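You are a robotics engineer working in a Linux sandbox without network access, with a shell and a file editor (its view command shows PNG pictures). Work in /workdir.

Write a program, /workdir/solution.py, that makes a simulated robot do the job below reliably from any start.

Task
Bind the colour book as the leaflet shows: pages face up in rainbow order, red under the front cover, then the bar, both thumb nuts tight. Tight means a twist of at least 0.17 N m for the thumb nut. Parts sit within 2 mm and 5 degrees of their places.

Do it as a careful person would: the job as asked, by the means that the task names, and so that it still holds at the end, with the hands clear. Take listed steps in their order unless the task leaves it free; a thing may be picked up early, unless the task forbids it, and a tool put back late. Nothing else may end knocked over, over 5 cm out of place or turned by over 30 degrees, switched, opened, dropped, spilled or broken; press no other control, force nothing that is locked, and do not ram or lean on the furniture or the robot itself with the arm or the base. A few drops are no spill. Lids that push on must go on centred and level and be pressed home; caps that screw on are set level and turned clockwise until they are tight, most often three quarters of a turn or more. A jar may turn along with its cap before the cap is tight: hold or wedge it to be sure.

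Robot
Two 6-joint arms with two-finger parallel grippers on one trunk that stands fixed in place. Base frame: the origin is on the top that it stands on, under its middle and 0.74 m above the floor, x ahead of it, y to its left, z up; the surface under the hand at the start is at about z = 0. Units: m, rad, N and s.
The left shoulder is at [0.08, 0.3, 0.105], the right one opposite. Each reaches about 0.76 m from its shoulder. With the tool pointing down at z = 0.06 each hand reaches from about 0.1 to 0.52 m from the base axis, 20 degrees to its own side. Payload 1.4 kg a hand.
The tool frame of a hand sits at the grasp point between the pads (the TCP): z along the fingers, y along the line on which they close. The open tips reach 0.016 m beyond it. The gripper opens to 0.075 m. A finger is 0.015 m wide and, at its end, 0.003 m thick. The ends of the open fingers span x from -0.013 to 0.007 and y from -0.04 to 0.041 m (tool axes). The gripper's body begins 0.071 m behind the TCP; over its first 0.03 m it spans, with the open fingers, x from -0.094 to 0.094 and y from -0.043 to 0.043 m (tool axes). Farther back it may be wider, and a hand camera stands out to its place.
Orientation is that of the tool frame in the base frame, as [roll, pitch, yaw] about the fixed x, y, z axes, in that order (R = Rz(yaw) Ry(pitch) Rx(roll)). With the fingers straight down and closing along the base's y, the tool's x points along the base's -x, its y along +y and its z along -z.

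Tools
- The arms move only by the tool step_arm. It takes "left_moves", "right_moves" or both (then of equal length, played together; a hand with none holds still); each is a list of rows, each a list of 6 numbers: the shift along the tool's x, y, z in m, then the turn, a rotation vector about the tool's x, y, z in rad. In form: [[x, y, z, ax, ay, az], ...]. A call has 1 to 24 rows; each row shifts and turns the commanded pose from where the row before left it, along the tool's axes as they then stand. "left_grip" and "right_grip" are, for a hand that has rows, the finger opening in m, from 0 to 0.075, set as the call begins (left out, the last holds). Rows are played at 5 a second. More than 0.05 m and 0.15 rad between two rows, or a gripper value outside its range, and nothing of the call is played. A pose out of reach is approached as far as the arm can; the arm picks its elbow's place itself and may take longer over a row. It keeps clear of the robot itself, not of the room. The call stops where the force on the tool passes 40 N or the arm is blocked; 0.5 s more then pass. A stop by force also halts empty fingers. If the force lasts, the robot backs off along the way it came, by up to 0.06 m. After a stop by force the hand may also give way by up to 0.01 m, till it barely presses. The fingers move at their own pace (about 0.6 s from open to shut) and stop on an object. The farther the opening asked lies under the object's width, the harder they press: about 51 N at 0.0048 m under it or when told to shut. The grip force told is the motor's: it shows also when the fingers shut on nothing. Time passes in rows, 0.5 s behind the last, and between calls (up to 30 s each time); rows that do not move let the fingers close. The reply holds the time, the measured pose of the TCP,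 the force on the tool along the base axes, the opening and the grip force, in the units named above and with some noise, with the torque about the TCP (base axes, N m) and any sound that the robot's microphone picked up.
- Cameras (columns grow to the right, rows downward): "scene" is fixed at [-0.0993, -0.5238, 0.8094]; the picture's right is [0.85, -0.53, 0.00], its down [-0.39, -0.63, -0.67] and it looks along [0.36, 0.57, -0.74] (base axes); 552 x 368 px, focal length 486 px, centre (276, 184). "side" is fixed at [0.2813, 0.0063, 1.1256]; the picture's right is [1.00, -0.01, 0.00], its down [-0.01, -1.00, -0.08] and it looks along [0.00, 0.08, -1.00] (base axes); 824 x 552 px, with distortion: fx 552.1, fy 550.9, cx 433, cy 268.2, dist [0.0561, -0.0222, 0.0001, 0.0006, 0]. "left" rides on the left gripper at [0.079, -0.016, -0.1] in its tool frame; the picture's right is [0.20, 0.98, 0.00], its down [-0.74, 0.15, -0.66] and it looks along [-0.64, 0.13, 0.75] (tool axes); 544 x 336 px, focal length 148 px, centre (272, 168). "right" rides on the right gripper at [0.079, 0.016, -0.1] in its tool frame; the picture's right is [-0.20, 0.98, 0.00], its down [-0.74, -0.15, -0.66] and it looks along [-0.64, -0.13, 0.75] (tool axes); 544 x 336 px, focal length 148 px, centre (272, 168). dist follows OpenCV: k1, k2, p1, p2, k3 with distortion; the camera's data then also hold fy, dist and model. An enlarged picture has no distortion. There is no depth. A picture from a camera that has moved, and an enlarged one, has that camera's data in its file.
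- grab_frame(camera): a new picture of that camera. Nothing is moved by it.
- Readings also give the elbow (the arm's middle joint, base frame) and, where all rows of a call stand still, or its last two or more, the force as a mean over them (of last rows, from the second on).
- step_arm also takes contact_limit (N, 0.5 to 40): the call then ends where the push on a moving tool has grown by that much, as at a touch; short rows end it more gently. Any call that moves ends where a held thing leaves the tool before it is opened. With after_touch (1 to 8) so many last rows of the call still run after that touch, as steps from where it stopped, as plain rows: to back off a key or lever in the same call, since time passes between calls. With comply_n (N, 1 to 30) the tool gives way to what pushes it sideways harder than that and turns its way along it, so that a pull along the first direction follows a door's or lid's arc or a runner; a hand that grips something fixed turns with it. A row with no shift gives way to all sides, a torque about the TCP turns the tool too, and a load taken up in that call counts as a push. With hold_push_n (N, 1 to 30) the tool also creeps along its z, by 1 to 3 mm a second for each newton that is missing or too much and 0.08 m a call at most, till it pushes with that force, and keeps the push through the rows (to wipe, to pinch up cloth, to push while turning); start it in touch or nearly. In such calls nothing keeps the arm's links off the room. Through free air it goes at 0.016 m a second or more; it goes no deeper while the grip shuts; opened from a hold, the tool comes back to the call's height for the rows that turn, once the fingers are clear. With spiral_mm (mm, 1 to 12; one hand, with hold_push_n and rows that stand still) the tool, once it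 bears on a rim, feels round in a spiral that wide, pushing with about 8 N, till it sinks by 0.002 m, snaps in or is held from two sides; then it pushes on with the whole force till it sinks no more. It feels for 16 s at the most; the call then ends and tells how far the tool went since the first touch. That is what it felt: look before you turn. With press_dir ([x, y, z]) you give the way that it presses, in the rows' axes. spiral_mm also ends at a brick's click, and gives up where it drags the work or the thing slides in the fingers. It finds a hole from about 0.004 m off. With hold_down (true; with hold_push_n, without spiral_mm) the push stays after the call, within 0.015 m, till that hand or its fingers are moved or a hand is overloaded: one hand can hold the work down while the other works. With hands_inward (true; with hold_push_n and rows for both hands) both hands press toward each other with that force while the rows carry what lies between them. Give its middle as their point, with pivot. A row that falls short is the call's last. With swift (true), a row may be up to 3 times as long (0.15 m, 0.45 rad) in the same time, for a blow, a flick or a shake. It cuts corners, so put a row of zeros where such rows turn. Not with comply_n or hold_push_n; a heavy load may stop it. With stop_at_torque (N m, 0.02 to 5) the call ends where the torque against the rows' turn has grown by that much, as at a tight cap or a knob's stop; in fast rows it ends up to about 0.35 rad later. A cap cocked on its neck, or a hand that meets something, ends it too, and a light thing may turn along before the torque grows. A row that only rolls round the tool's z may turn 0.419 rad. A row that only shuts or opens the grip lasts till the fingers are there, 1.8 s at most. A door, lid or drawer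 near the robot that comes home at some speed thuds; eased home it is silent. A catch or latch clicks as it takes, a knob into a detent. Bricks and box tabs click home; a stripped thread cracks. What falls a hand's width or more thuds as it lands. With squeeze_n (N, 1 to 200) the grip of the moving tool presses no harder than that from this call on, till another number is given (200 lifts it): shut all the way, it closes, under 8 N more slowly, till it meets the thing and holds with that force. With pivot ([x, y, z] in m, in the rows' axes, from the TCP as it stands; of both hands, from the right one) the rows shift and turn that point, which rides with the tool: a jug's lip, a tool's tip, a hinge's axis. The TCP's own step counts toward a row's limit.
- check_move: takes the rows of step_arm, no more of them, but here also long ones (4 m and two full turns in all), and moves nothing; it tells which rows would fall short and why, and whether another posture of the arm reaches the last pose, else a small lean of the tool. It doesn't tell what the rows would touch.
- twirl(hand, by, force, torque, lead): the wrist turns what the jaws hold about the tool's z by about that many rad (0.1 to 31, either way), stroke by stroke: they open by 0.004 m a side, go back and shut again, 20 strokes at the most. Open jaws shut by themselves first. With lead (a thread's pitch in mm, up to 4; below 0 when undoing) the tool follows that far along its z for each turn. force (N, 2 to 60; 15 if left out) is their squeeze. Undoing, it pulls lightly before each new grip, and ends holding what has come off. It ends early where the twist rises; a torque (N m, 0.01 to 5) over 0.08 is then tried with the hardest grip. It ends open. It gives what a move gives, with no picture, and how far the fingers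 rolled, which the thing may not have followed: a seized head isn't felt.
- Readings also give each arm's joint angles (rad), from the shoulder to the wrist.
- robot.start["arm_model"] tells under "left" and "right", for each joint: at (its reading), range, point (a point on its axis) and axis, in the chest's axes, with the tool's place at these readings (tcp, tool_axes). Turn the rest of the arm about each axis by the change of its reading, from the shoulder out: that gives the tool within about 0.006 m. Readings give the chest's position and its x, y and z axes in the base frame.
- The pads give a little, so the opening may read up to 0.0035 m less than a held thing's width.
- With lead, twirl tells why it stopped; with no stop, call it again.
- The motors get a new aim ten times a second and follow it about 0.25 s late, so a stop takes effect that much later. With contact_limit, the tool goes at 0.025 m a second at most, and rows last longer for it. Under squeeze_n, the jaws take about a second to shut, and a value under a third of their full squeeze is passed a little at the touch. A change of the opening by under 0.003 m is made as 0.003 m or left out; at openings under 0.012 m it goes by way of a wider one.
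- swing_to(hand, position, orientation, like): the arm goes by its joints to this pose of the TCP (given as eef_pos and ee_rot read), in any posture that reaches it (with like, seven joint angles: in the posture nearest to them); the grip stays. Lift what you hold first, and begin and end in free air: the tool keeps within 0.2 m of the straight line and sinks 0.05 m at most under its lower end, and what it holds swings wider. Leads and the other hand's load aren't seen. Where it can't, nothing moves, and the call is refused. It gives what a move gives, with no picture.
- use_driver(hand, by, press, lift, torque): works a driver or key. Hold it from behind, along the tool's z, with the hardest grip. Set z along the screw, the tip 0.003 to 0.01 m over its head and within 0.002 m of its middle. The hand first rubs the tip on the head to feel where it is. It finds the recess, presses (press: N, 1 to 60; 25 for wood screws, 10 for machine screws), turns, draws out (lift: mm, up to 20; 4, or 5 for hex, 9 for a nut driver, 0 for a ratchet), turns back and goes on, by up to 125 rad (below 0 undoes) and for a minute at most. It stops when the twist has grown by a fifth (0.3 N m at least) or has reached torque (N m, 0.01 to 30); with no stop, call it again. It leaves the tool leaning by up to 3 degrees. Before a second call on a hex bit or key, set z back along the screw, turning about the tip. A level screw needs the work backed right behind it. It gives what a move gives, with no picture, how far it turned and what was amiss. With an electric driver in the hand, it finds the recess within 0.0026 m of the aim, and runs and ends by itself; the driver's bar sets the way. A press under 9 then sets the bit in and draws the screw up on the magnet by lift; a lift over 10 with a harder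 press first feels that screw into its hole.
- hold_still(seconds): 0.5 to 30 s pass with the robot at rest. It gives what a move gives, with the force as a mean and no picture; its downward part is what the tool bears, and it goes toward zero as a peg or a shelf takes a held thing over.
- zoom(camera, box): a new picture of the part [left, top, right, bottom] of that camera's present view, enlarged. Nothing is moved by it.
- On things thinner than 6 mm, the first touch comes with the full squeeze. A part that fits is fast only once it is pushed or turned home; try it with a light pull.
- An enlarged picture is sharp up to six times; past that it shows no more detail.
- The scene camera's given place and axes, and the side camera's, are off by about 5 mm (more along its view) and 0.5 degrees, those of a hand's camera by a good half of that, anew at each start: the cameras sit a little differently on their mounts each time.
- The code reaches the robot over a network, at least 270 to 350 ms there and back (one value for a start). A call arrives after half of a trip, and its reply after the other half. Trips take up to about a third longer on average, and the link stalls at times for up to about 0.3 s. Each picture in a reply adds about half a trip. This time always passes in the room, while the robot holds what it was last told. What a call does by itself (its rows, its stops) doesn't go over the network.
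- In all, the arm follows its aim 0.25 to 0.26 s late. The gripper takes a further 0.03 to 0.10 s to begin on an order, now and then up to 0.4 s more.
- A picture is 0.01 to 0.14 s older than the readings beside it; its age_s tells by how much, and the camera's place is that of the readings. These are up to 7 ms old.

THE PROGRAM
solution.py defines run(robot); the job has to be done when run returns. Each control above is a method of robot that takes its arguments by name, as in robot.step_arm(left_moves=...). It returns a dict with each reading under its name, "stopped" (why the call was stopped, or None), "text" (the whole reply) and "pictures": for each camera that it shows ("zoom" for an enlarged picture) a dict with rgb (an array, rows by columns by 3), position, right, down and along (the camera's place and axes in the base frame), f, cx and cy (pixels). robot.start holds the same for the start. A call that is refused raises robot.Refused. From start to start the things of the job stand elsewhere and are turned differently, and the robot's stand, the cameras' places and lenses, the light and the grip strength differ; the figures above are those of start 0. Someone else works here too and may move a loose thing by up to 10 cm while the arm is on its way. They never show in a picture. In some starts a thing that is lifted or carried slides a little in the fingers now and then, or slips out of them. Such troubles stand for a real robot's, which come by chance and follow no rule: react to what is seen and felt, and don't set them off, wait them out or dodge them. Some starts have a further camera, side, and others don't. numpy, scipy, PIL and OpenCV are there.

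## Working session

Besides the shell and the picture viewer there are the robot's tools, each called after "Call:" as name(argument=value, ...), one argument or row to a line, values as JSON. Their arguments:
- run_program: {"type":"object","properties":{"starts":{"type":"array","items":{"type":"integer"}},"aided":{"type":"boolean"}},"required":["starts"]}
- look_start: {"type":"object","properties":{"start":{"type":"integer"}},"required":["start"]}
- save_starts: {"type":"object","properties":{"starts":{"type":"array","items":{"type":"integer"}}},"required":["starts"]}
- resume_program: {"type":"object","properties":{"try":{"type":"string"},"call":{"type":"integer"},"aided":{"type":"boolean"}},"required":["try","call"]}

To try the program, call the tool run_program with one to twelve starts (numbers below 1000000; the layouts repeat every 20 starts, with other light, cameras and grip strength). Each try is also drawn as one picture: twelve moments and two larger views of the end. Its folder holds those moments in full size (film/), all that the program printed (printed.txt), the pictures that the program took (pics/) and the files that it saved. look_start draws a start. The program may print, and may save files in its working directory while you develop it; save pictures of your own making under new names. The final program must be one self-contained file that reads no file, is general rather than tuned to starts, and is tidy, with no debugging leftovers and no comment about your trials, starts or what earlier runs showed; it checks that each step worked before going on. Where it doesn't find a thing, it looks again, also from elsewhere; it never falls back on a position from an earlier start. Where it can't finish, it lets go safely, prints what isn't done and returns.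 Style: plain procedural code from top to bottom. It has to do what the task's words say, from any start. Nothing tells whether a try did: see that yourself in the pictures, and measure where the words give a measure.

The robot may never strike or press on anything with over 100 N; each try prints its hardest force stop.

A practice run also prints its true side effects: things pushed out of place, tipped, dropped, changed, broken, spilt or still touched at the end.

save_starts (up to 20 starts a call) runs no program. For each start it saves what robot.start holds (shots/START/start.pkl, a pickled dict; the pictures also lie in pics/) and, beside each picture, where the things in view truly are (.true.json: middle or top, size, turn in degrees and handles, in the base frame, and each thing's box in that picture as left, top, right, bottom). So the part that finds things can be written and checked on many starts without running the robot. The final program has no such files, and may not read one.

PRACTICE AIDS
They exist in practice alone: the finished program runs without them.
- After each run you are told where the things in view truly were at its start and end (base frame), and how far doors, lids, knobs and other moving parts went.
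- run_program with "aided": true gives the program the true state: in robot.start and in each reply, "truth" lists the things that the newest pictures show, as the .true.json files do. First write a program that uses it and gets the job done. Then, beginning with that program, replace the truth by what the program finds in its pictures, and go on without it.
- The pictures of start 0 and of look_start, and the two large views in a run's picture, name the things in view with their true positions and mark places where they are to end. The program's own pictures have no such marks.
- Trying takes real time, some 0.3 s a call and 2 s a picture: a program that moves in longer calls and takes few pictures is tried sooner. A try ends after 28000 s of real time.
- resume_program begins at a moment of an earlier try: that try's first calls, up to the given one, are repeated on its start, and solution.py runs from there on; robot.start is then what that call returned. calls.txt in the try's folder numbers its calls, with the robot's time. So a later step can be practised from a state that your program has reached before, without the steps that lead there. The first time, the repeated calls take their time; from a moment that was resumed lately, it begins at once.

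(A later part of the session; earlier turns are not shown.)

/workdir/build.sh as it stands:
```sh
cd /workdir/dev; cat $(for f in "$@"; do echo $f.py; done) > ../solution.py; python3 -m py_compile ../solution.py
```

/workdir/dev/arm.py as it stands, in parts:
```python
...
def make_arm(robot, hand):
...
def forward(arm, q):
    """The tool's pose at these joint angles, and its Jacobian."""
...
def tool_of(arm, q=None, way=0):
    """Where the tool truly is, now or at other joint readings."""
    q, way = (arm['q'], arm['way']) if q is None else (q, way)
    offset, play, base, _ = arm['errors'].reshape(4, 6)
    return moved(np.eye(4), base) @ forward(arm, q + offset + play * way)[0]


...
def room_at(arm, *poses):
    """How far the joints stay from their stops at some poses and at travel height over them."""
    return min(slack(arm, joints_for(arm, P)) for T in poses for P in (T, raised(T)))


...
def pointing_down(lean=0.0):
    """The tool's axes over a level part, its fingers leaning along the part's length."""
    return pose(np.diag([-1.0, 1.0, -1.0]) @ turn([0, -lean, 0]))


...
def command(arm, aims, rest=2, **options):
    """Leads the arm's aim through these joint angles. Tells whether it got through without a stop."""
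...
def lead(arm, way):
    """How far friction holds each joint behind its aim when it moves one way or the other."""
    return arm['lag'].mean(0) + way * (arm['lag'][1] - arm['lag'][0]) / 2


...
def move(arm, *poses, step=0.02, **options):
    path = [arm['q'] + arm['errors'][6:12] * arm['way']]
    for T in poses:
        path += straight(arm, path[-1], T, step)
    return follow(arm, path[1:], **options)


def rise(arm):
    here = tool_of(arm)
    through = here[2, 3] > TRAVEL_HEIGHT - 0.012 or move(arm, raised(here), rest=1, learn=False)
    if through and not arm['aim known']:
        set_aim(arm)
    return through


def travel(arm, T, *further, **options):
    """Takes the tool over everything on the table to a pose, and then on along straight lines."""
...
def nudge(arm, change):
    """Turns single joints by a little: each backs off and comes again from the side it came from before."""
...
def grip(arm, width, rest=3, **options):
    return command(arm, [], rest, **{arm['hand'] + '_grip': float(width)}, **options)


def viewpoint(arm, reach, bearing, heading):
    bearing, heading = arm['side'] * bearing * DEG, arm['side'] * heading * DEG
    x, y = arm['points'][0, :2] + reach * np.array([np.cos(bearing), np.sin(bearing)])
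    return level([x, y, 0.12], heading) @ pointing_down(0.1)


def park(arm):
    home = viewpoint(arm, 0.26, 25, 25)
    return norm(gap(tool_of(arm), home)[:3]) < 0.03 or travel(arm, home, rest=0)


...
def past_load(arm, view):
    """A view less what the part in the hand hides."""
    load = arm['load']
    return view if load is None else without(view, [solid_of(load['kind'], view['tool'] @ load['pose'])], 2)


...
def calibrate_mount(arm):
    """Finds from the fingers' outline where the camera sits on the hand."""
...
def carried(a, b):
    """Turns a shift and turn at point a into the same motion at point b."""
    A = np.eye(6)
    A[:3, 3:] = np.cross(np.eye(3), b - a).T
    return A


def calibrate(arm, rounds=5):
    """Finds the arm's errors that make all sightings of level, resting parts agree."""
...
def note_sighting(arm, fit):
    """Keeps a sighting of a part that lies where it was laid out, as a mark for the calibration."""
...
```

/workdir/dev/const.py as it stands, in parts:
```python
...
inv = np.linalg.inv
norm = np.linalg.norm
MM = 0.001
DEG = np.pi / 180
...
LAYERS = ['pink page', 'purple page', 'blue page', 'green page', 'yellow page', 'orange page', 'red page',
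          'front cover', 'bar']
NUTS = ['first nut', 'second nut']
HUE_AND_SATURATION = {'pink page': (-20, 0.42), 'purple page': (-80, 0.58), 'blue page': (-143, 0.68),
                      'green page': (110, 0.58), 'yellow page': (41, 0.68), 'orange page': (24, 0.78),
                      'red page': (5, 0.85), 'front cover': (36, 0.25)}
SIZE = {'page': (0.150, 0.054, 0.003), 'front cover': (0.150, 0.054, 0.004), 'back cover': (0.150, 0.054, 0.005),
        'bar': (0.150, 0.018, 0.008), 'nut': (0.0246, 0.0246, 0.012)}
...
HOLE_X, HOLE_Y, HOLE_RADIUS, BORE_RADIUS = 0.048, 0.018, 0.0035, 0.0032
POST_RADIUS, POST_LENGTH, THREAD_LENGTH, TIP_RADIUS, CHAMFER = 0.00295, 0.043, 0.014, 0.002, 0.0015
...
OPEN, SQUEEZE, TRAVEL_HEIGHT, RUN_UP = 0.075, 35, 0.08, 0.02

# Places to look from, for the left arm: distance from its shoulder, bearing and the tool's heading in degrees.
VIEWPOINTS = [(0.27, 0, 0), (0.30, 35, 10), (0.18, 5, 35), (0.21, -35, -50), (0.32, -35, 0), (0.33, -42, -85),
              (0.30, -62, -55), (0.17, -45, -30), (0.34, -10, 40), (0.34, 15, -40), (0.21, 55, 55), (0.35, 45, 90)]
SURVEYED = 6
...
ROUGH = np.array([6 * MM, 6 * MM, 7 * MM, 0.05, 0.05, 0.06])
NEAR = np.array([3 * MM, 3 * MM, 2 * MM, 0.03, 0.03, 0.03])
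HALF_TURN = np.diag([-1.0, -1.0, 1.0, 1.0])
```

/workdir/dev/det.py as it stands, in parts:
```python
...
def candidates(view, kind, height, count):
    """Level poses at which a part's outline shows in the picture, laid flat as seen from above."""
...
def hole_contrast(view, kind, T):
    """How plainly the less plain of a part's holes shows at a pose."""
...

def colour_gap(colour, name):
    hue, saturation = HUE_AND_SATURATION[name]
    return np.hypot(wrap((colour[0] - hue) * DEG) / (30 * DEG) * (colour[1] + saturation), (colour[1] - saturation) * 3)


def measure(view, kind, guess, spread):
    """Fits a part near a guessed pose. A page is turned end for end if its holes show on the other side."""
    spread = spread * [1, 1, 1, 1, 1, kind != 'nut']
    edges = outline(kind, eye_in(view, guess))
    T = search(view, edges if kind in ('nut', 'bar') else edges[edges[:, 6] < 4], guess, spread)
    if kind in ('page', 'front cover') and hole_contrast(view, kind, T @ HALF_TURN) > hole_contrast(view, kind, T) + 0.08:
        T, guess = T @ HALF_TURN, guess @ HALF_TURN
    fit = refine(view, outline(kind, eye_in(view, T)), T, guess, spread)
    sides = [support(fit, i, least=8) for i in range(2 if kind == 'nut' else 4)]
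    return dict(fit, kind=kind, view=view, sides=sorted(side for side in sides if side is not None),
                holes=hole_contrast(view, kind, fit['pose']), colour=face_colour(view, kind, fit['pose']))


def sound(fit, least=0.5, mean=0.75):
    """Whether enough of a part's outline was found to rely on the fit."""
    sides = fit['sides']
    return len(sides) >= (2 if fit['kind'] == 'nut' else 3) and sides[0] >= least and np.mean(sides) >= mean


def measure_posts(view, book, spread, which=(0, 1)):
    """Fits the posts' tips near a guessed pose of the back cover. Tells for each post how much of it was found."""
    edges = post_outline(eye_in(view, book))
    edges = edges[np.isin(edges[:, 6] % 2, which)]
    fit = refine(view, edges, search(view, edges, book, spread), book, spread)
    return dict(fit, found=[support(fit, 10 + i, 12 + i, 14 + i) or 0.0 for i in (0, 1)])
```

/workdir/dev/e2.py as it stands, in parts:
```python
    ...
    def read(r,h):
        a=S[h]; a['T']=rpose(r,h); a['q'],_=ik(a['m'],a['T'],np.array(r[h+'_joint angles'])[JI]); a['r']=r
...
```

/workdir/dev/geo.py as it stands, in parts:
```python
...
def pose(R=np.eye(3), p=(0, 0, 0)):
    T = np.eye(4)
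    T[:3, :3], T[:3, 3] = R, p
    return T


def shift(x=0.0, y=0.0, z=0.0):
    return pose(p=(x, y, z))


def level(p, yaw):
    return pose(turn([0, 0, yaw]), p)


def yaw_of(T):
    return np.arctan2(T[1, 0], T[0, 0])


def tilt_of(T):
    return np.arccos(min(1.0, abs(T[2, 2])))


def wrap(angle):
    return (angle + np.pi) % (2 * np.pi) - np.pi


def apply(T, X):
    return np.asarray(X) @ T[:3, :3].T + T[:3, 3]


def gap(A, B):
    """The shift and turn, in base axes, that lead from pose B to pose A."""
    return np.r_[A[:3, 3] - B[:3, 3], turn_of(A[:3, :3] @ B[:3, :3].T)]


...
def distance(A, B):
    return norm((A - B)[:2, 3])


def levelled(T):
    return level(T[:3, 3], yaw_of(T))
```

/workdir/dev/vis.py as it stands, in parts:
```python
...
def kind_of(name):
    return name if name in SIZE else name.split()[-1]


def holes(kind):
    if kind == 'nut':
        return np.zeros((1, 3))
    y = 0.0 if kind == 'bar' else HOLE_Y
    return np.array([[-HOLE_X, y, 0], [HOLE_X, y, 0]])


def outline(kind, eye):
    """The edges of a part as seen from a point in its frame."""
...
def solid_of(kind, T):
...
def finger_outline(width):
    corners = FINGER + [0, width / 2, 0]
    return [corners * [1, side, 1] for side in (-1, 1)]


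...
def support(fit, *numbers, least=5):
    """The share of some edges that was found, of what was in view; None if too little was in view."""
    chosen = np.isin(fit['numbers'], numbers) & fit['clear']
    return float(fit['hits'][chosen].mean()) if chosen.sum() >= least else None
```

```bash
cd /workdir; python3 - <<'E'
s=open('/workdir/dev/det.py').read()
s=s.replace('''def colour_gap(colour, name):
    hue, saturation = HUE_AND_SATURATION[name]
    return np.hypot(wrap((colour[0] - hue) * DEG) / (30 * DEG) * (colour[1] + saturation), (colour[1] - saturation) * 3)
''','''def colour_gap(a, b):
    return np.hypot(wrap((a[0] - b[0]) * DEG) / (30 * DEG) * (a[1] + b[1]), 3 * (a[1] - b[1]))


def nearest_colour(colour, colours):
    return min(colours, key=lambda name: colour_gap(colour, colours[name]))


def navy(colour):
    return 205 < colour[0] < 262 and colour[2] < 0.55
''')
open('/workdir/dev/det.py','w').write(s)
s=open('/workdir/dev/const.py').read()
s=s.replace('''
# Places to look''','''
# How each kind is handled: how far below its top the fingertips go, and where it waits beside the posts.
GRIP_DEPTH = {'page': 0.0055, 'front cover': 0.0065, 'bar': 0.0062, 'nut': 0.009}
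ASIDE = {'page': (0, -0.0155), 'front cover': (0, -0.0155), 'bar': (0, -0.015), 'nut': (0.015, 0)}
HOVER, CLEARANCE = 0.035, 0.0035

# Places to look''')
open('/workdir/dev/const.py','w').write(s)
E
cat > dev/seek.py <<'E'


# ---------------------------------------------------------------- keeping track of things
# The world holds where each loose part was last seen, the pose of the back cover as 'book', and what is on it.

def inspect(arm, kind, guess, spread=NEAR):
    """A close look at a part that lies near a guessed pose."""
    return measure(past_load(arm, look(arm, solid_of(kind, guess), 12)), kind, guess, spread)


def stack_height(world):
    return sum(SIZE[kind_of(name)][2] for name in world['stack'])


def seat(book, kind, height, post=0):
    """The pose of a part that sits on the posts, its underside at some height over the back cover."""
    x, y, _ = holes('back cover')[post] - holes(kind)[post * (kind != 'nut')]
    return book @ shift(x, y, height + SIZE[kind][2])


def tips_of(book):
    return apply(book, holes('back cover') + [0, 0, POST_LENGTH])


def inspect_book(arm, world, book, spread=NEAR):
    """A close look at the book: fits its top sheet, then its posts. Gives both fits, or None."""
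    sheets = ['back cover'] + [name for name in world['stack'] if name != 'bar']
    kind, height = kind_of(sheets[-1]), sum(SIZE[kind_of(name)][2] for name in sheets[1:])
    view = past_load(arm, look(arm, np.vstack([solid_of(kind, book @ shift(z=height)), tips_of(book)]), 12))
    top = measure(view, kind, book @ shift(z=height), spread, turnable=False)
    if not sound(top, 0.0 if 'bar' in world['stack'] else 0.4, 0.65):
        return None
    bare = [post for post in (0, 1) if post not in world['nuts on']]
    guess = level([*top['pose'][:2, 3], top['pose'][2, 3] - height], yaw_of(top['pose']))
    if not bare:
        return top, dict(pose=guess)
    posts = measure_posts(view, guess, np.array([MM, MM, 0.7 * MM, 0.006, 0.006, 0.01]), bare)
    return (top, posts) if min(posts['found'][post] for post in bare) > 0.4 else None


def on_table(book):
    """The back cover's pose, made level without moving the posts' tips."""
    return level(tips_of(book).mean(0), yaw_of(book)) @ shift(0, -HOLE_Y, -POST_LENGTH)


def covers(kind, T, point):
    return (np.abs(apply(inv(T), point)[:2]) < np.array(SIZE[kind][:2]) / 2 + 0.004).all()


def scan(arm, world, kinds):
    """The parts of some kinds that show from where the hand is, each confirmed in a close look."""
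    view, found = past_load(arm, look(arm)), []
    for kind in kinds:
        height = SIZE['back cover'][2] + stack_height(world) if kind == 'book' else 0.012
        shape = 'page' if kind == 'book' else kind
        for guess in candidates(view, shape, height, 9 if shape == 'page' else 5):
            if any(covers(fit['kind'], fit['pose'], guess[:3, 3]) for fit in found):
                continue
            rough = measure(view, shape, guess, ROUGH)
            if not sound(rough, 0.15, 0.5):
                continue
            if kind == 'book' or (kind == 'page' and not world['stack'] and navy(rough['colour'])):
                for way_round in (np.eye(4), HALF_TURN):
                    book = rough['pose'] @ way_round @ shift(z=-stack_height(world))
                    fits = inspect_book(arm, world, book, ROUGH)
                    if fits:
                        found.append(dict(fits[0], book=fits[1]['pose']))
                        break
                if fits or kind == 'book':
                    continue
            if kind != 'nut' and rough['holes'] < 0.03:
                continue
            fit = inspect(arm, kind, rough['pose'], ROUGH)
            if kind == 'page' and nearest_colour(fit['colour'], world['colours']) == 'front cover':
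                fit = measure(fit['view'], 'front cover', fit['pose'], NEAR)
            if genuine(fit):
                found.append(fit)
    return found


def genuine(fit):
    """Whether a fit shows a part of the kit, and not some other outline."""
    if fit['kind'] == 'nut':
        return sound(fit, 0.4, 0.65) and (support(fit, 4) or 0) > 0.4 and 15 < fit['colour'][0] < 70
    return sound(fit) and fit['holes'] > 0.08 and (support(fit, 4, 5) or 0) > 0.45


def survey(arm, world):
    """Looks over the arm's side of the table, and calibrates the arm by what it sees."""
    mounted = False
    for place in VIEWPOINTS[:SURVEYED]:
        if travel(arm, viewpoint(arm, *place)):
            mounted = mounted or calibrate_mount(arm)
            for fit in scan(arm, world, ('page', 'bar', 'nut')):
                note_sighting(arm, fit)
            calibrate(arm)
    park(arm)


def name_marks(arms, world):
    """Enters what the surveys found in the world, and tells the pages apart by their colours."""
    marks = []
    for mark in sorted((mark for arm in arms for mark in arm['marks']), key=lambda mark: -len(mark['colours'])):
        if all(distance(mark['pose'], other['pose']) > 0.022 for other in marks):
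            marks.append(mark)
    for kind, names in (('back cover', ['book']), ('bar', ['bar']), ('nut', NUTS)):
        world.update(zip(names, (mark['pose'] for mark in marks if mark['kind'] == kind)))
    sheets = [mark for mark in marks if mark['kind'] in ('page', 'front cover')]
    world['boards'] = [mark['pose'] for mark in sheets]
    if sheets:
        costs = np.array([[np.median([colour_gap(colour, reference) for colour in mark['colours']])
                           for reference in HUE_AND_SATURATION.values()] for mark in sheets])
        for row, column in zip(*linear_sum_assignment(costs ** 2)):
            world[list(HUE_AND_SATURATION)[column]] = sheets[row]['pose']


def is_part(fit, world, name):
    """Whether a fit shows the loose part of that name."""
    if kind_of(name) in ('bar', 'nut'):
        return fit['pose'][2, 3] < 0.035 or 'book' not in world or distance(fit['pose'], world['book']) > 0.08
    return 'book' not in fit and nearest_colour(fit['colour'], world['colours']) == name


def find(arms, world, name, last=None):
    """Looks for a part or the book, first round where it last was. Enters it in the world if it is found."""
    kind = 'book' if name == 'book' else 'page' if name == 'front cover' else kind_of(name)
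    places = [(arm, viewpoint(arm, *place)) for place in VIEWPOINTS for arm in arms]
    if last is not None:
        places.sort(key=lambda place: distance(place[1], last))
    for arm, T in places:
        for other in arms:
            if other is not arm:
                park(other)
        if not travel(arm, T):
            continue
        for fit in scan(arm, world, [kind]):
            if name == 'book' or is_part(fit, world, name):
                world[name] = on_table(fit['book']) if name == 'book' else resting(fit['pose'])
                return True
    return False


def resting(T):
    return levelled(T) if tilt_of(T) < 3.5 * DEG else T
E
cat > dev/hand.py <<'E'


# ---------------------------------------------------------------- taking and putting down

def lowest_finger(T, width):
    return apply(T, np.vstack(finger_outline(width)))[:, 2].min()


def grasps(kind, most_lean):
    """Poses of the tool on a part, in the part's frame, the better ones first."""
    for lean in np.arange(0, most_lean + 1, 5) * DEG:
        tool = pointing_down(lean)
        tool = shift(z=-GRIP_DEPTH[kind] - lowest_finger(tool, 0)) @ tool
        for way_round in (np.eye(4), HALF_TURN):
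            yield way_round @ tool


def choose_grasp(arm, kind, part, goal, most_lean):
    """A grasp with which the arm reaches a part both where it is and where it is to go, or None."""
    for grasp in grasps(kind, most_lean):
        for end in (goal, goal @ HALF_TURN)[:1 + (kind == 'bar')]:
            if room_at(arm, part @ grasp, end @ grasp) > 0.1:
                return grasp
    return None


def holding(arm):
    """Whether the load is still between the fingers."""
    if arm['load'] is not None and abs(arm['width'] - SIZE[arm['load']['kind']][1] + MM) > 0.004:
        arm['load'] = None
    return arm['load'] is not None


def load_of(arm):
    return tool_of(arm) @ arm['load']['pose']


def check_load(arm, more=np.zeros((0, 3))):
    """Measures how the load sits in the hand. Gives the view, or None if the load is gone or can't be made out."""
    if not holding(arm):
        return None
    load = arm['load']
    view = look(arm, np.vstack([solid_of(load['kind'], load_of(arm)), more]))
    for spread in (NEAR, NEAR * [4, 1, 2, 2, 6, 2]):
        fit = measure(view, load['kind'], view['tool'] @ load['pose'], spread, turnable=False)
        if sound(fit):
            load['pose'] = inv(view['tool']) @ fit['pose']
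            return view
    return None


def pick(arm, world, name, grasp):
    """Looks at a part once more, takes it and lifts it. A part that isn't there is struck from the world."""
    kind, opening = kind_of(name), {arm['hand'] + '_grip': min(OPEN, SIZE[kind_of(name)][1] + 0.025)}
    for _ in range(3):
        part = world[name]
        if not travel(arm, shift(z=HOVER) @ part @ grasp, **opening):
            return False
        fit = inspect(arm, kind, part, ROUGH)
        if not (sound(fit) and is_part(fit, world, name)):
            del world[name]
            return False
        world[name] = resting(fit['pose'])
        if norm(gap(world[name], part) * [1, 1, 1, 0.1, 0.1, 0.1]) < 0.012:
            break
    else:
        return False
    tool = world[name] @ grasp
    move(arm, tool, step=0.012, learn=False)
    short = tool_of(arm)[2, 3] - tool[2, 3]
    if short > 1.2 * MM:
        lower_shoulder(arm, min(short, 2 * MM), 1)
    grip(arm, 0, 5, squeeze_n=SQUEEZE)
    arm['load'] = dict(kind=kind, pose=inv(tool) @ world[name])
    if holding(arm):
        rise(arm)
    if check_load(arm) is None:
        set_back(arm, world[name])
        return False
    return True


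def let_go(arm):
    """Opens the fingers and draws them up."""
    width = OPEN if arm['load'] is None else min(OPEN, SIZE[arm['load']['kind']][1] + 0.016)
    arm['load'] = None
    grip(arm, width)
    rise(arm)


def set_back(arm, place):
    """Puts the load down, if there is one, so that neither it nor the fingers go lower than its underside there."""
    if holding(arm):
        tool = place @ inv(arm['load']['pose'])
        floor = place[2, 3] - SIZE[arm['load']['kind']][2]
        travel(arm, shift(z=max(0, floor - lowest_finger(tool, arm['width'])) + 0.5 * MM) @ tool, learn=False)
    let_go(arm)


def clearance(points, T, low, high):
    """How far some points stay outside a rectangle."""
    xy = apply(inv(T), points)[:, :2]
    return np.maximum(np.subtract(low, xy), xy - high).max(1).min()


def free_spots(world, name):
    """Places for a part on the bare table between the arms, the better ones first."""
    kind = kind_of(name)
    length, width, height = SIZE[kind]
    ground = np.array([[x, y, 0] for x in np.linspace(-length / 2, length / 2, 7) for y in (-width / 2, width / 2)]
                      + [[0, -0.042, 0], [0, 0.042, 0]])
    hand = np.array([[x, y, 0] for x in (-0.125, -0.06, 0, 0.095) for y in (-0.045, 0, 0.045)])
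    taken = [(T, (-0.165, -0.042), (0.085, 0.042)) for T in world['boards']]
    for other in LAYERS + NUTS + ['book']:
        if other in world and other != name:
            half = np.array(SIZE['back cover' if other == 'book' else kind_of(other)][:2]) / 2
            taken.append((world[other], -half, half))
    spots = []
    for x in np.arange(0.15, 0.3, 0.015):
        for y in np.arange(-0.06, 0.14, 0.015):
            for yaw in np.arange(-90, 91, 15) * DEG:
                spot = level([x, y, height], yaw)
                room = min([clearance(apply(spot, ground), *zone) for zone in taken]
                           + [norm(apply(spot, hand)[:, :2], axis=1).min() - 0.05])
                if room > 0.005:
                    spots.append((min(room, 0.025) - 0.01 * abs(yaw) - 0.01 * abs(y - 0.04), spot))
    return [spot for _, spot in sorted(spots, key=lambda entry: -entry[0])]


def relay(arms, world, name, arm, goal):
    """Moves a part to a free spot from which an arm can take it to its goal."""
    kind = kind_of(name)
    spots = free_spots(world, name)[:150]
    for helper in sorted(arms, key=lambda other: distance(tool_of(other, other['zero']), world[name])):
        if choose_grasp(helper, kind, world[name], world[name], 25) is None:
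            continue
        for spot in spots:
            grasp = choose_grasp(helper, kind, world[name], spot, 25)
            if grasp is not None and choose_grasp(arm, kind, spot, goal, 10) is not None:
                for other in arms:
                    if other is not helper:
                        park(other)
                if pick(helper, world, name, grasp):
                    set_back(helper, spot)
                    world[name] = spot
                return True
    return False


def fetch(arms, world, name, arm, goal):
    """Gets a part into an arm's hand, with a grasp that reaches its goal."""
    for _ in range(8):
        last = world.get(name, world['last seen'].get(name))
        world['last seen'][name] = last
        if name not in world and not find(arms, world, name, last):
            return False
        grasp = choose_grasp(arm, kind_of(name), world[name], goal, 10)
        if grasp is None:
            if not relay(arms, world, name, arm, goal):
                return False
            continue
        for other in arms:
            if other is not arm:
                park(other)
        if pick(arm, world, name, grasp):
            return True
    return False


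# ---------------------------------------------------------------- threading parts on the posts

def lower_shoulder(arm, depth, rows=4):
    """Lowers the tool by the shoulder alone, so that the other joints stay stuck where they are."""
    shoulder = np.eye(6)[1]
    change = shoulder * depth / -forward(arm, arm['q'])[1][2, 1]
    start, arm['way'] = arm['q'] + lead(arm, shoulder), np.where(shoulder, 1.0, arm['way'])
    return command(arm, [start + change * (i + 1) / rows for i in range(rows)])


def mouths_of(arm):
    """Where the load's holes open on its underside."""
    kind = arm['load']['kind']
    return apply(load_of(arm), holes(kind) - [0, 0, SIZE[kind][2]])


def align(arm, tips):
    """Nudges the wrist till the load's holes would meet the posts' tips if the shoulder lowered them."""
    wrist = slice(3, 4 + len(tips))
    for attempt in range(9):
        tool, J, mouths = tool_of(arm), forward(arm, arm['q'])[1], mouths_of(arm)
        rates = np.array([(carried(tool[:3, 3], mouth) @ J)[:3] for mouth in mouths])
        slant = rates[:, :2, 1] / rates[:, 2, 1].mean()
        miss = (tips - mouths)[:, :2] - slant * (tips - mouths)[:, 2].mean()
        if norm(miss, axis=1).max() < (0.55 + 0.08 * attempt) * MM:
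            return True
        effect = (rates[:, :2] - slant[..., None] * rates[:, 2].mean(0)).reshape(-1, 6)[:, wrist]
        change = np.zeros(6)
        change[wrist] = np.linalg.lstsq(effect, miss.ravel(), rcond=None)[0]
        shifts = np.abs(change[wrist]) * np.abs(effect).max(0)
        change[wrist] *= shifts >= min(0.35 * MM, shifts.max())
        if not nudge(arm, change):
            return False
    return True


def shake(arm, headings):
    """Swings the load to and fro a little with the wrist, while the rest of the arm keeps pressing."""
    J, aims = forward(arm, arm['q'])[1], []
    for heading in headings:
        swing = np.zeros(6)
        swing[3:5] = np.linalg.solve(J[:2, 3:5], 0.002 * np.array([np.cos(heading), np.sin(heading)]))
        for sign in (1, 1, -1, -1, 1, 1, -1, -1):
            wrist = arm['q'] + sign * swing + lead(arm, np.sign(sign * swing))
            aims.append(np.where(swing != 0, wrist, arm['aims']))
    return command(arm, aims + [np.where(swing != 0, arm['q'] + lead(arm, 0), arm['aims'])], 1)


def sinks_to(arm, height, tries):
    """Whether the load's underside is down at a height; it is shaken if something holds it up."""
    along = yaw_of(load_of(arm))
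    for heading in (90, 0, 45, 135, 90, 0)[:tries] + (None,):
        if mouths_of(arm)[:, 2].mean() < height:
            return True
        if heading is None or not shake(arm, [along + heading * DEG]):
            return False


def sight_posts(arm, world, posts):
    """Holds the load beside some posts and measures both. Gives the book's pose, or None."""
    load = arm['load']
    for _ in range(3):
        held, book = load['pose'].copy(), world['book']
        x, y = ASIDE[load['kind']]
        over = seat(book, load['kind'], POST_LENGTH + CLEARANCE, posts[0]) @ load['turned']
        side = over[:3, :3] @ [x, y, 0] if load['kind'] == 'nut' else book[:3, :3] @ [x, y, 0]
        travel(arm, shift(*2 * side) @ shift(z=0.008) @ over @ inv(held), shift(*side) @ over @ inv(held), rest=3)
        view = check_load(arm, tips_of(book)[posts])
        if view is None:
            return None
        if norm(gap(load['pose'], held) * [1, 1, 1, 0.05, 0.05, 0.05]) > 0.002:
            continue
        fit = measure_posts(past_load(arm, view), book, np.array([2.5 * MM, 2.5 * MM, 0.6 * MM, 0.003, 0.003, 0.005]), posts)
        if max(fit['found']) < 0.5:
            return None
        world['book'] = on_table(fit['pose'])
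        if distance(world['book'], book) < 0.003:
            return world['book']
    return None


def slide_on(arm, world, book):
    """Lowers the load over both posts till it is just over the stack. Tells whether it got there."""
    kind, tips = arm['load']['kind'], tips_of(book)
    top, floor = tips[0, 2], book[2, 3] + stack_height(world)

    def tool_at(height):
        return seat(book, kind, height - book[2, 3]) @ arm['load']['turned'] @ inv(arm['load']['pose'])

    if not (move(arm, tool_at(top + CLEARANCE), step=0.006) and align(arm, tips)
            and lower_shoulder(arm, mouths_of(arm)[:, 2].mean() - top + 0.007) and sinks_to(arm, top - 0.0045, 2)):
        return False
    end = floor + max(0, floor - lowest_finger(tool_at(floor), arm['width']) + 0.3 * MM)
    neck = top - THREAD_LENGTH
    if not (move(arm, tool_at(max(end - MM, neck - 0.006)), step=0.005, learn=False) and sinks_to(arm, neck - 0.002, 6)):
        return False
    if end < neck - 0.006 and not (move(arm, tool_at(end), step=0.008, learn=False) and sinks_to(arm, end + 0.0025, 2)):
        return False
    view = check_load(arm, tips)
    if view is None or mouths_of(arm)[:, 2].max() > end + 0.004:
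        return False
    through = level(mouths_of(arm).mean(0), yaw_of(load_of(arm) @ arm['load']['turned'])) @ shift(y=-HOLE_Y)
    through[2, 3] = book[2, 3]
    return min(measure_posts(view, through, np.array([MM, MM, MM, 0.01, 0.01, 0.01]))['found']) > 0.35


def add_layer(arms, world, name):
    """Threads a part on the posts and checks that it lies flat on the stack."""
    arm, kind = arms[0], kind_of(name)
    for _ in range(12):
        if 'book' not in world and not find(arms if arm['load'] is None else [arm], world, 'book', world['last seen'].get('book')):
            return False
        goal = seat(world['book'], kind, stack_height(world))
        if not holding(arm):
            if not fetch(arms, world, name, arm, goal):
                return False
        held = arm['load']['pose']
        arm['load']['turned'] = max((np.eye(4), HALF_TURN)[:1 + (kind == 'bar')],
                                    key=lambda turned: room_at(arm, goal @ turned @ inv(held)))
        book = sight_posts(arm, world, [0, 1])
        if book is not None and slide_on(arm, world, book):
            book = level(mouths_of(arm).mean(0), yaw_of(load_of(arm) @ arm['load']['turned'])) @ shift(y=-HOLE_Y)
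            book[2, 3] = world['book'][2, 3]
            let_go(arm)
            world['stack'].append(name)
            del world[name]
            fits = inspect_book(arm, world, book)
            if fits:
                world['book'] = on_table(fits[1]['pose'])
            return fits is not None
        if holding(arm):
            rise(arm)
            if book is None:
                world['last seen']['book'] = world.pop('book')
        if not holding(arm):
            world['last seen'][name] = tool_of(arm)
            del world[name]
            let_go(arm)
    return False


def run(robot):
    arms = [make_arm(robot, 'left'), make_arm(robot, 'right')]
    world = {'stack': [], 'nuts on': [], 'last seen': {}, 'colours': dict(HUE_AND_SATURATION)}
    for arm in arms[::-1]:
        survey(arm, world)
    name_marks(arms, world)
    for name in LAYERS:
        if not add_layer(arms, world, name):
            print('Not done:', name)
            break
    for arm in arms:
        park(arm)
E
python3 - <<'E'
s=open('/workdir/dev/det.py').read()
s=s.replace("def measure(view, kind, guess, spread):","def measure(view, kind, guess, spread, turnable=True):")
s=s.replace("""    if kind in ('page', 'front cover') and hole_contrast(view, kind, T @ HALF_TURN) > hole_contrast(view, kind, T) + 0.08:
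        T, guess = T @ HALF_TURN, guess @ HALF_TURN
""","""    if turnable and kind in ('page', 'front cover'):
        if hole_contrast(view, kind, T @ HALF_TURN) > hole_contrast(view, kind, T) + 0.04:
            T, guess = T @ HALF_TURN, guess @ HALF_TURN
""")
open('/workdir/dev/det.py','w').write(s)
E
cat > dev/trace.py <<'E'


# ---- development tracing
import pickle, time
np.set_printoptions(precision=1, suppress=True, linewidth=220)
_T = dict(depth=0, clock=0, call=0, f=open('trace.txt', 'w'), pic=0)
def _say(*a): print('%4d %5.0f' % (_T['call'], _T['clock']), ' ' * _T['depth'], *a, file=_T['f'], flush=True)
def _p(T): return '(%.1f %.1f %.1f y%.1f t%.1f)' % (*T[:3, 3] * 1e3, yaw_of(T) / DEG, tilt_of(T) / DEG)
def _s(x):
    if isinstance(x, dict):
        if 'hand' in x: return x['hand'][0].upper()
        if 'sides' in x: return 'fit[%s %s s%s h%.2f hs%s c(%.0f %.2f %.2f)]' % (x['kind'], _p(x['pose']), [round(v, 2) for v in x['sides']], x['holes'], '%.2f' % (support(x, 4, 5) or 0), *x['colour'])
        if 'found' in x: return 'posts[%s %s n%s]' % (_p(x['pose']), [round(v, 2) for v in x['found']], [int((x['clear'] & (x['numbers'] % 2 == i)).sum()) for i in (0, 1)])
        if 'rgb' in x: return 'v%s' % x.get('id')
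        return ''
    if isinstance(x, np.ndarray): return _p(x) if x.shape == (4, 4) else str(x * 1e3) if x.size <= 6 and x.ndim == 1 else ''
    if isinstance(x, (list, tuple)): return '[' + ' '.join(_s(v) for v in x[:9]) + ']'
    if isinstance(x, float): return '%.4f' % x
    return str(x)
def _wrap(name, enter=False, after=None, args=True):
    f = globals()[name]
    def g(*a, **k):
        text = ' '.join(_s(v) for v in a) if args else ''
        if enter: _say('>', name, text); _T['depth'] += 1
        try: r = f(*a, **k)
        finally: _T['depth'] -= enter
        _say('<' if enter else ' ', name, '' if enter else text, '=', _s(r), after(r, *a) if after else '')
        return r
    globals()[name] = g
class _Robot:
    def __init__(s, robot): s.r = robot; s.start = robot.start; s.Refused = robot.Refused
    def __getattr__(s, n):
        def call(**k):
            r = getattr(s.r, n)(**k); _T['call'] += 1; _T['clock'] = r.get('clock', _T['clock']); _T['last'] = r
            if r.get('stopped'): _say('STOP', n, r['stopped'])
            if 'sound' in r['text']: _say('SOUND', [l for l in r['text'].split('\n') if 'sound' in l])
            if n == 'twirl': _say('TWIRL', k, [l for l in r['text'].split('\n') if not l.startswith(('left_', 'right_', 'chest', 'clock'))])
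            return r
        return call
_look = look
def look(arm, *a, **k):
    v = _look(arm, *a, **k); v['id'] = _T['call']
    ok, jpg = cv2.imencode('.jpg', v['rgb'].astype(np.uint8), [cv2.IMWRITE_JPEG_QUALITY, 97, cv2.IMWRITE_JPEG_SAMPLING_FACTOR, cv2.IMWRITE_JPEG_SAMPLING_FACTOR_444])
    with open('views.pkl', 'ab') as f:
        pickle.dump(dict(id=v['id'], jpg=jpg, camera=v['camera'], tool=v['tool'], f=v['f'], centre=v['centre'], width=arm['width'], load=arm['load'], q=v['q'], way=v['way'], hand=arm['hand']), f)
    return v
def _force(arm): return np.array(_T['last'].get(arm['hand'] + '_ft_force', [0, 0, 0]))
def _z(r, arm, *a): return ('z %s' % (mouths_of(arm)[:, 2] * 1e3) if arm['load'] else 'tool %s' % _p(tool_of(arm))) + ' F%s' % _force(arm)
for _n in ('survey', 'scan', 'find', 'pick', 'relay', 'fetch', 'add_layer', 'sight_posts', 'slide_on', 'inspect_book', 'set_back', 'add_nut', 'screw_on', 'set_on', 'tighten'):
    if _n in globals(): _wrap(_n, True)
_wrap('measure'); _wrap('measure_posts'); _wrap('set_aim')
_wrap('calibrate_mount', after=lambda r, arm: gap(arm['mount'], arm['given mount'])[:3] * 1e3)
_wrap('calibrate', after=lambda r, arm, *a: (len(arm['sightings']), (arm['errors'] * 1e3).round().astype(int).tolist()))
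_wrap('name_marks', args=False, after=lambda r, arms, w: ' '.join(k + _p(v) for k, v in w.items() if isinstance(v, np.ndarray)))
_wrap('check_load', after=lambda r, arm, *a: arm['load'] and _p(inv(pointing_down()) @ arm['load']['pose']) + ' w%.1f' % (arm['width'] * 1e3))
for _n in ('nudge', 'lower_shoulder', 'shake', 'sinks_to'): _wrap(_n, after=_z)
_wrap('move', after=lambda r, arm, *a: (gap(tool_of(arm), a[-1]) * 1e3, _force(arm)))
_wrap('travel', after=lambda r, arm, *a: gap(tool_of(arm), a[-1]) * 1e3)
_run = run
def run(robot):
    try: _run(_Robot(robot))
    except Exception:
        import traceback; _say(traceback.format_exc()); print(traceback.format_exc()[-600:])
E
sh build.sh const geo vis det arm seek hand trace
```

```text
(no output)
```

Call:
run_program(
  starts=[0,3,11],
)

```text
start 0: the program ran to its end; ended at 524 s after 272 calls; force stops 0; side effects: cb pink is still touched; picture: runs/011_start0/film.png
truly, at the start (base frame, m): back cover middle [0.335, 0.102, 0.024], turned -90.0 degrees; pink page middle [0.381, 0.325, 0.016], turned 2.0 degrees; purple page middle [0.39, -0.311, 0.016], turned 0.0 degrees; blue page middle [0.39, -0.059, 0.016], turned 0.0 degrees; green page middle [0.376, 0.493, 0.016], turned 2.0 degrees; yellow page middle [0.383, 0.241, 0.016], turned 2.0 degrees; orange page middle [0.39, -0.227, 0.016], turned 0.0 degrees; red page middle [0.378, 0.409, 0.016], turned 2.0 degrees; front cover middle [0.39, -0.143, 0.016], turned 0.0 degrees; binding bar middle [0.256, 0.313, 0.01], turned -88.0 degrees; thumb nut middle [0.249, -0.084, 0.012], turned 60.0 degrees; thumb nut middle [0.265, -0.145, 0.012], turned 180.0 degrees; left page board middle [0.34, 0.366, 0.007], turned -88.0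 degrees; right page board middle [0.35, -0.185, 0.007], turned -90.0 degrees; colour book leaflet middle [0.599, 0.067, 0.133], turned -88.0 degrees; washing basket middle [0.608, 0.48, 0.03], turned -90.0 degrees
truly, at the end (base frame, m): back cover middle [0.329, 0.12, 0.024], turned -90.0 degrees; pink page middle [0.298, 0.411, 0.109], turned 25.0 degrees; purple page middle [0.39, -0.311, 0.016], turned 0.0 degrees; blue page middle [0.39, -0.059, 0.016], turned 0.0 degrees; green page middle [0.376, 0.493, 0.016], turned 2.0 degrees; yellow page middle [0.383, 0.241, 0.016], turned 2.0 degrees; orange page middle [0.39, -0.227, 0.016], turned 0.0 degrees; red page middle [0.378, 0.409, 0.016], turned 2.0 degrees; front cover middle [0.39, -0.143, 0.016], turned 0.0 degrees; binding bar middle [0.256, 0.313, 0.01], turned -88.0 degrees; thumb nut middle [0.249, -0.084, 0.012], turned 60.0 degrees; thumb nut middle [0.265, -0.145, 0.012], turned 180.0 degrees; left page board middle [0.34, 0.366, 0.007], turned -88.0 degrees; right page board middle [0.35, -0.185, 0.007], turned -90.0 degrees; blue t-shirt middle [0.611, 0.489, 0.036], its own corners (two of the hem, then the upper outer ends) [[0.532, 0.485, 0.005], [0.604, 0.493, 0.005], [0.66, 0.391, 0.005], [0.556, 0.566, 0.005]], the middle of its top edge [0.695, 0.467, 0.009], 21% lying open; washing basket middle [0.608, 0.48, 0.03], turned -90.0 degrees
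Not done: pink page

start 3: the program ran to its end; ended at 507 s after 266 calls; force stops 0; side effects: cb pink is still touched; picture: runs/011_start3/film.png
truly, at the start (base frame, m): back cover middle [0.337, 0.001, 0.024], turned -90.0 degrees; pink page middle [0.354, 0.223, 0.016], turned 1.0 degrees; purple page middle [0.39, -0.411, 0.016], turned 0.0 degrees; blue page middle [0.39, -0.159, 0.016], turned 0.0 degrees; green page middle [0.349, 0.391, 0.016], turned 1.0 degrees; yellow page middle [0.356, 0.139, 0.016], turned 1.0 degrees; orange page middle [0.39, -0.327, 0.016], turned 0.0 degrees; red page middle [0.351, 0.307, 0.016], turned 1.0 degrees; front cover middle [0.39, -0.243, 0.016], turned 0.0 degrees; binding bar middle [0.229, 0.212, 0.01], turned -89.0 degrees; thumb nut middle [0.265, -0.175, 0.012], turned 180.0 degrees; thumb nut middle [0.265, -0.245, 0.012], turned 180.0 degrees; right page board middle [0.35, -0.285, 0.007], turned -90.0 degrees; left page board middle [0.313, 0.264, 0.007], turned -89.0 degrees; blue t-shirt middle [0.611, 0.389, 0.036], its own corners (two of the hem, then the upper outer ends) [[0.532, 0.385, 0.005], [0.604, 0.393, 0.005], [0.66, 0.291, 0.005], [0.556, 0.466, 0.005]], the middle of its top edge [0.695, 0.367, 0.009], 21% lying open; washing basket middle [0.608, 0.38, 0.03], turned -90.0 degrees
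truly, at the end (base frame, m): back cover middle [0.339, 0.007, 0.024], turned -90.0 degrees; pink page middle [0.295, 0.416, 0.109], turned 26.0 degrees; purple page middle [0.39, -0.411, 0.016], turned 0.0 degrees; blue page middle [0.39, -0.159, 0.016], turned 0.0 degrees; green page middle [0.349, 0.391, 0.016], turned 1.0 degrees; yellow page middle [0.356, 0.139, 0.016], turned 1.0 degrees; orange page middle [0.39, -0.327, 0.016], turned 0.0 degrees; red page middle [0.351, 0.307, 0.016], turned 1.0 degrees; front cover middle [0.39, -0.243, 0.016], turned 0.0 degrees; binding bar middle [0.229, 0.212, 0.01], turned -89.0 degrees; thumb nut middle [0.265, -0.175, 0.012], turned 180.0 degrees; thumb nut middle [0.265, -0.245, 0.012], turned 180.0 degrees; right page board middle [0.35, -0.285, 0.007], turned -90.0 degrees; left page board middle [0.313, 0.264, 0.007], turned -89.0 degrees; blue t-shirt middle [0.611, 0.389, 0.036], its own corners (two of the hem, then the upper outer ends) [[0.532, 0.385, 0.005], [0.604, 0.393, 0.005], [0.66, 0.291, 0.005], [0.556, 0.466, 0.005]], the middle of its top edge [0.695, 0.367, 0.009], 21% lying open; washing basket middle [0.608, 0.38, 0.03], turned -90.0 degrees
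Not done: pink page

start 11: the program ran to its end; ended at 1169 s after 578 calls; force stops 0; side effects: cb red is still touched; picture: runs/011_start11/film.png
truly, at the start (base frame, m): back cover middle [0.294, 0.207, 0.024], turned -91.0 degrees; pink page middle [0.339, 0.426, 0.016], turned 1.0 degrees; purple page middle [0.34, -0.211, 0.016], turned 0.0 degrees; blue page middle [0.34, 0.041, 0.016], turned 0.0 degrees; green page middle [0.336, 0.594, 0.016], turned 1.0 degrees; yellow page middle [0.34, 0.342, 0.016], turned 1.0 degrees; orange page middle [0.34, -0.127, 0.016], turned 0.0 degrees; red page middle [0.338, 0.51, 0.016], turned 1.0 degrees; front cover middle [0.34, -0.043, 0.016], turned 0.0 degrees; binding bar middle [0.214, 0.416, 0.01], turned -89.0 degrees; thumb nut middle [0.215, 0.025, 0.012], turned 180.0 degrees; thumb nut middle [0.232, -0.055, 0.012], turned 94.0 degrees; colour book leaflet middle [0.57, 0.199, 0.133], turned -91.0 degrees; left page board middle [0.298, 0.467, 0.007], turned -89.0 degrees; right page board middle [0.3, -0.085, 0.007], turned -90.0 degrees; washing basket middle [0.558, 0.58, 0.03], turned -90.0 degrees
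truly, at the end (base frame, m): back cover middle [0.303, 0.226, 0.024], turned -92.0 degrees; pink page middle [0.303, 0.226, 0.006], turned -92.0 degrees; purple page middle [0.303, 0.226, 0.009], turned -92.0 degrees; blue page middle [0.303, 0.226, 0.012], turned -92.0 degrees; green page middle [0.303, 0.226, 0.015], turned -92.0 degrees; yellow page middle [0.303, 0.226, 0.018], turned -92.0 degrees; orange page middle [0.303, 0.226, 0.021], turned -92.0 degrees; red page middle [0.295, 0.41, 0.107], turned 25.0 degrees; front cover middle [0.34, -0.043, 0.016], turned 0.0 degrees; binding bar middle [0.214, 0.416, 0.01], turned -89.0 degrees; thumb nut middle [0.215, 0.025, 0.012], turned 180.0 degrees; thumb nut middle [0.232, -0.055, 0.012], turned 94.0 degrees; left page board middle [0.298, 0.468, 0.007], turned -89.0 degrees; washing basket middle [0.56, 0.579, 0.03], turned -89.0 degrees; blue t-shirt middle [0.563, 0.589, 0.036], its own corners (two of the hem, then the upper outer ends) [[0.483, 0.583, 0.005], [0.555, 0.592, 0.005], [0.613, 0.491, 0.005], [0.507, 0.665, 0.005]], the middle of its top edge [0.647, 0.567, 0.009], 21% lying open; colour book leaflet middle [0.57, 0.199, 0.133], turned -91.0 degrees
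Not done: red page
```

```bash
cd /workdir; grep -n "name_marks" runs/011_start*/trace.txt | cut -c1-700; awk '/> add_layer/{f=1} f' runs/011_start0/trace.txt | head -60 | cut -c1-230
```

```text
runs/011_start0/trace.txt:308:  99   128    name_marks  = None book(333.2 99.2 5.0 y-90.6 t0.0) bar(254.7 312.0 14.0 y-88.4 t0.0) first nut(259.9 -139.5 18.0 y0.0 t0.0) second nut(243.2 -78.5 18.0 y-0.0 t0.0) yellow page(382.2 239.4 17.0 y1.6 t0.0) purple page(387.1 -304.6 17.0 y0.7 t0.0) orange page(385.9 -220.3 17.0 y0.7 t0.0) front cover(385.0 -135.9 18.0 y0.7 t0.0) pink page(381.1 324.1 17.0 y1.7 t0.0) blue page(384.3 -51.7 17.0 y0.7 t0.0) green page(375.3 492.7 17.0 y1.5 t0.0) red page(377.8 408.6 17.0 y1.6 t0.0)
runs/011_start11/trace.txt:303: 104   126    name_marks  = None book(295.5 207.0 5.0 y-91.3 t0.0) bar(216.3 421.7 14.0 y-89.0 t0.0) first nut(215.8 24.6 18.0 y-0.0 t0.0) second nut(502.0 342.5 18.0 y0.4 t0.0) yellow page(341.6 342.9 17.0 y0.9 t0.0) orange page(335.9 -120.1 17.0 y0.9 t0.0) purple page(337.3 -204.6 17.0 y1.0 t0.0) pink page(340.7 427.8 17.0 y0.8 t0.0) blue page(341.1 40.7 17.0 y0.0 t0.0) red page(339.1 512.1 17.0 y0.8 t0.0) front cover(334.5 -35.5 18.0 y0.9 t0.0) green page(337.8 596.6 17.0 y0.9 t0.0)
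runs/011_start3/trace.txt:263:  95   120    name_marks  = None book(329.9 -4.7 5.0 y-91.4 t0.0) bar(225.3 209.1 14.0 y-89.6 t0.0) first nut(264.2 -243.5 18.0 y0.0 t0.0) second nut(264.5 -173.4 18.0 y0.1 t0.0) red page(350.2 302.5 17.0 y0.4 t0.0) pink page(351.2 218.2 17.0 y0.3 t0.0) blue page(390.0 -157.0 17.0 y-0.1 t0.0) orange page(389.6 -326.0 17.0 y-0.1 t0.0) purple page(389.5 -410.4 17.0 y-0.0 t0.0) green page(350.1 387.3 17.0 y0.3 t0.0) yellow page(350.7 133.9 17.0 y0.4 t0.0) front cover(389.7 -241.6 18.0 y-0.1 t0.0)
  99   128  > add_layer [L R]  pink page
  99   128   > fetch [L R]  pink page L (333.2 99.2 8.0 y-90.6 t0.0)
  99   128    > pick L  pink page (0.0 0.0 10.2 y180.0 t0.0)
 100   130       travel L (381.1 324.1 62.2 y-178.3 t0.0) = True [ 0.1 -2.7 -0.8 -2.4  3.1 -8.8]
 101   130       measure v101 page (381.1 324.1 17.0 y1.7 t0.0) [ 6.  6.  7. 50. 50. 60.] = fit[page (379.1 324.2 17.6 y1.7 t0.2) s[0.98, 0.98, 0.98, 0.99] h0.53 hs0.99 c(350 0.49 0.79)] 
 102   133       move L (379.1 324.2 27.8 y-178.3 t0.0) = True (array([-1.5,  1.3, -0.3,  0.6, -0.4,  4.9]), array([ 1.6, -0.9,  2.5]))
 104   137       move L (377.4 325.8 80.0 y-178.1 t0.2) = True (array([ 1. , -0.3, -1.6, -2.8, -4.2,  0. ]), array([-0.2, -0.9, -4.1]))
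 105   137       measure v105 page (377.8 325.4 68.4 y1.9 t0.1) [ 3.  3.  2. 30. 30. 30.] = fit[page (379.3 325.2 69.9 y1.6 t0.3) s[0.96, 0.97, 0.97, 0.98] h0.44 hs0.99 c(344 0.53 0.62)] 
 105   137       check_load L = v105 (1.4 -0.3 -8.7 y-0.3 t0.3) w53.0
 105   137    < pick  = True 
 105   137   < fetch  = True 
 105   137   > sight_posts L  [0 1]
 107   144      travel L (302.6 100.9 71.2 y89.8 t0.3) (318.1 100.8 63.2 y89.8 t0.3) = True [ 1.2  0.4  0.8 -5.3 -0.6  2.1]
 108   144      measure v108 page (319.2 99.9 55.7 y-90.4 t0.3) [ 3.  3.  2. 30. 30. 30.] = fit[page (319.1 100.0 55.9 y-90.4 t0.4) s[0.98, 0.98, 0.99, 0.99] h0.33 hs0.91 c(344 0.46 0.75)] 
 108   144      check_load L  = v108 (1.3 -0.4 -8.5 y-0.4 t0.4) w53.0
 108   144      measure_posts v108 (333.2 99.2 5.0 y-90.6 t0.0) [2.5 2.5 0.6 3.  3.  5. ] [0 1] = posts[(332.5 100.3 5.0 y-90.5 t0.0) [0.93, 0.85] n[15, 7]] 
 108   144   < sight_posts  = (332.5 100.3 5.0 y-90.5 t0.0) 
 108   144   > slide_on L  (332.5 100.3 5.0 y-90.5 t0.0)
 109   147      move L (332.9 101.6 63.0 y89.8 t0.4) = True (array([-0.5, -0.7, -0.1,  0.2,  0.1, -4. ]), array([-8.3,  5.4, -2.2]))
 110   150      nudge L [ 0.   0.   0.  -2.4  5.1  4. ] = True z [51.7 52. ] F[-0.4 -0.9 -0.8]
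 111   152      nudge L [0.  0.  0.  5.3 4.  0. ] = True z [51.6 51.8] F[ 0.1 -0.6 -0.8]
 112   155      nudge L [ 0.   0.   0.  -0.   6.7  0. ] = True z [52.3 52.2] F[ 2.7 -2.3  0.6]
 113   157      nudge L [0.  0.  0.  5.7 0.  0. ] = True z [52.5 52.3] F[ 1.6 -0.9 -0.4]
 114   160      nudge L [0. 0. 0. 3. 3. 0.] = True z [53.  51.9] F[-0.8  0.9 -1.1]
 115   162      nudge L [ 0.   0.   0.  -4.7 -0.   0. ] = True z [53.  52.1] F[ 0.   0.6 -1.3]
 116   164      lower_shoulder L 0.0115 = True z [49.  47.6] F[-4.5  4.4  3.4]
 117   167      shake L [-0.0124] = True z [49.  47.5] F[-6.8  6.6  3.2]
 118   170      shake L [-1.5832] = True z [49.2 47.5] F[-4.8  3.6  3.2]
 118   170      sinks_to L 0.0435 2 = False z [49.2 47.5] F[-4.8  3.6  3.2]
 118   170   < slide_on  = False 
 119   171     move L (333.1 100.7 80.0 y89.6 t1.3) = True (array([ 0.4,  0.2, -2.6,  3. ,  1.1,  1. ]), array([ 1.5, -1.2, -4.3]))
 119   171   > sight_posts L  [0 1]
 120   174      travel L (301.9 101.9 71.0 y89.8 t0.4) (317.4 101.8 63.0 y89.8 t0.4) = True [ 0.1  0.   0.3 -4.1 -1.5  1. ]
 121   174      measure v121 page (317.0 100.3 55.1 y-90.5 t0.2) [ 3.  3.  2. 30. 30. 30.] = fit[page (317.1 100.3 54.9 y-90.5 t1.5) s[0.98, 0.98, 0.99, 0.99] h0.30 hs0.81 c(345 0.45 0.77)] 
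 121   174      check_load L  = v121 (1.3 -0.3 -8.7 y-0.3 t1.7) w53.0
 121   174      measure_posts v121 (332.5 100.3 5.0 y-90.5 t0.0) [2.5 2.5 0.6 3.  3.  5. ] [0 1] = posts[(332.1 100.1 5.5 y-90.6 t0.0) [0.93, 0.99] n[31, 10]] 
 121   174   < sight_posts  = (332.1 100.2 5.5 y-90.6 t0.0) 
 121   174   > slide_on L  (332.1 100.2 5.5 y-90.6 t0.0)
 122   176      move L (332.6 101.2 63.7 y89.7 t1.7) = True (array([-1.1,  0.1,  0.8, -2.3, -5. , -1.6]), array([-7.7,  5.3, -3. ]))
 123   179      nudge L [ 0.   0.   0.  -6.1  3.8  0. ] = True z [53.  53.4] F[ 0.4  0.1 -0.1]
 124   181      nudge L [0. 0. 0. 3. 0. 0.] = True z [53.2 53.2] F[-4.   3.3 -1.6]
 125   184      nudge L [ 0.   0.   0.  -6.5  0.   0. ] = True z [53.2 53.5] F[-3.7  3.  -1.8]
 126   186      lower_shoulder L 0.0118 = True z [41.6 39.7] F[-5.   3.1  0.2]
 126   186      sinks_to L 0.0440 2 = True z [41.6 39.7] F[-5.   3.1  0.2]
 127   188      move L (332.6 101.2 40.2 y89.7 t1.7) = True (array([-1. ,  1.5,  9.2,  2.4, -7.6,  0.3]), array([ 5.1, -6.7,  5.8]))
 128   190      shake L [-0.0110] = True z [38.4 37.8] F[ 5.2 -6.7  5.7]
 129   193      shake L [-1.5818] = True z [38.5 37.8] F[ 5.2 -6.5  5.2]
 130   196      shake L [-0.7964] = True z [38.5 37.8] F[ 4.4 -7.9  4.2]
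 131   199      shake L [0.7744] = True z [38.5 37.8] F[ 4.7 -5.8  5.5]
 132   202      shake L [-0.0110] = True z [38.6 37.9] F[ 6.  -7.2  6.3]
 133   205      shake L [-1.5818] = True z [38.6 37.9] F[ 3.5 -5.1  4.1]
 133   205      sinks_to L 0.0325 6 = False z [38.6 37.9] F[ 3.5 -5.1  4.1]
 133   205   < slide_on  = False 
 134   206     move L (331.5 104.4 80.0 y89.7 t2.1) = True (array([ 1.3, -1.9, -0.4, -0.6, -4.1, -2.1]), array([ 0.5, -0.9, -3.8]))
 134   206   > sight_posts L  [0 1]
 135   209      travel L (301.6 101.6 71.7 y89.7 t1.7) (317.1 101.4 63.7 y89.7 t1.7) = True [ 1.5 -0.7  0.3 -0.4 -1.8  0.5]
 136   209      measure v136 page (318.1 99.8 55.7 y-90.7 t0.1) [ 3.  3.  2. 30. 30. 30.] = fit[page (318.1 99.8 55.7 y-90.7 t0.4) s[0.95, 0.98, 0.98, 0.99] h0.30 hs0.88 c(343 0.43 0.76)] 
 136   209      check_load L  = v136 (1.3 -0.4 -8.6 y-0.4 t2.0) w53.0
 136   209      measure_posts v136 (332.1 100.2 5.5 y-90.6 t0.0) [2.5 2.5 0.6 3.  3.  5. ] [0 1] = posts[(332.4 101.6 5.8 y-90.7 t0.0) [0.95, 0.89] n[22, 10]] 
 136   209   < sight_posts  = (332.4 101.6 5.8 y-90.7 t0.0) 
```

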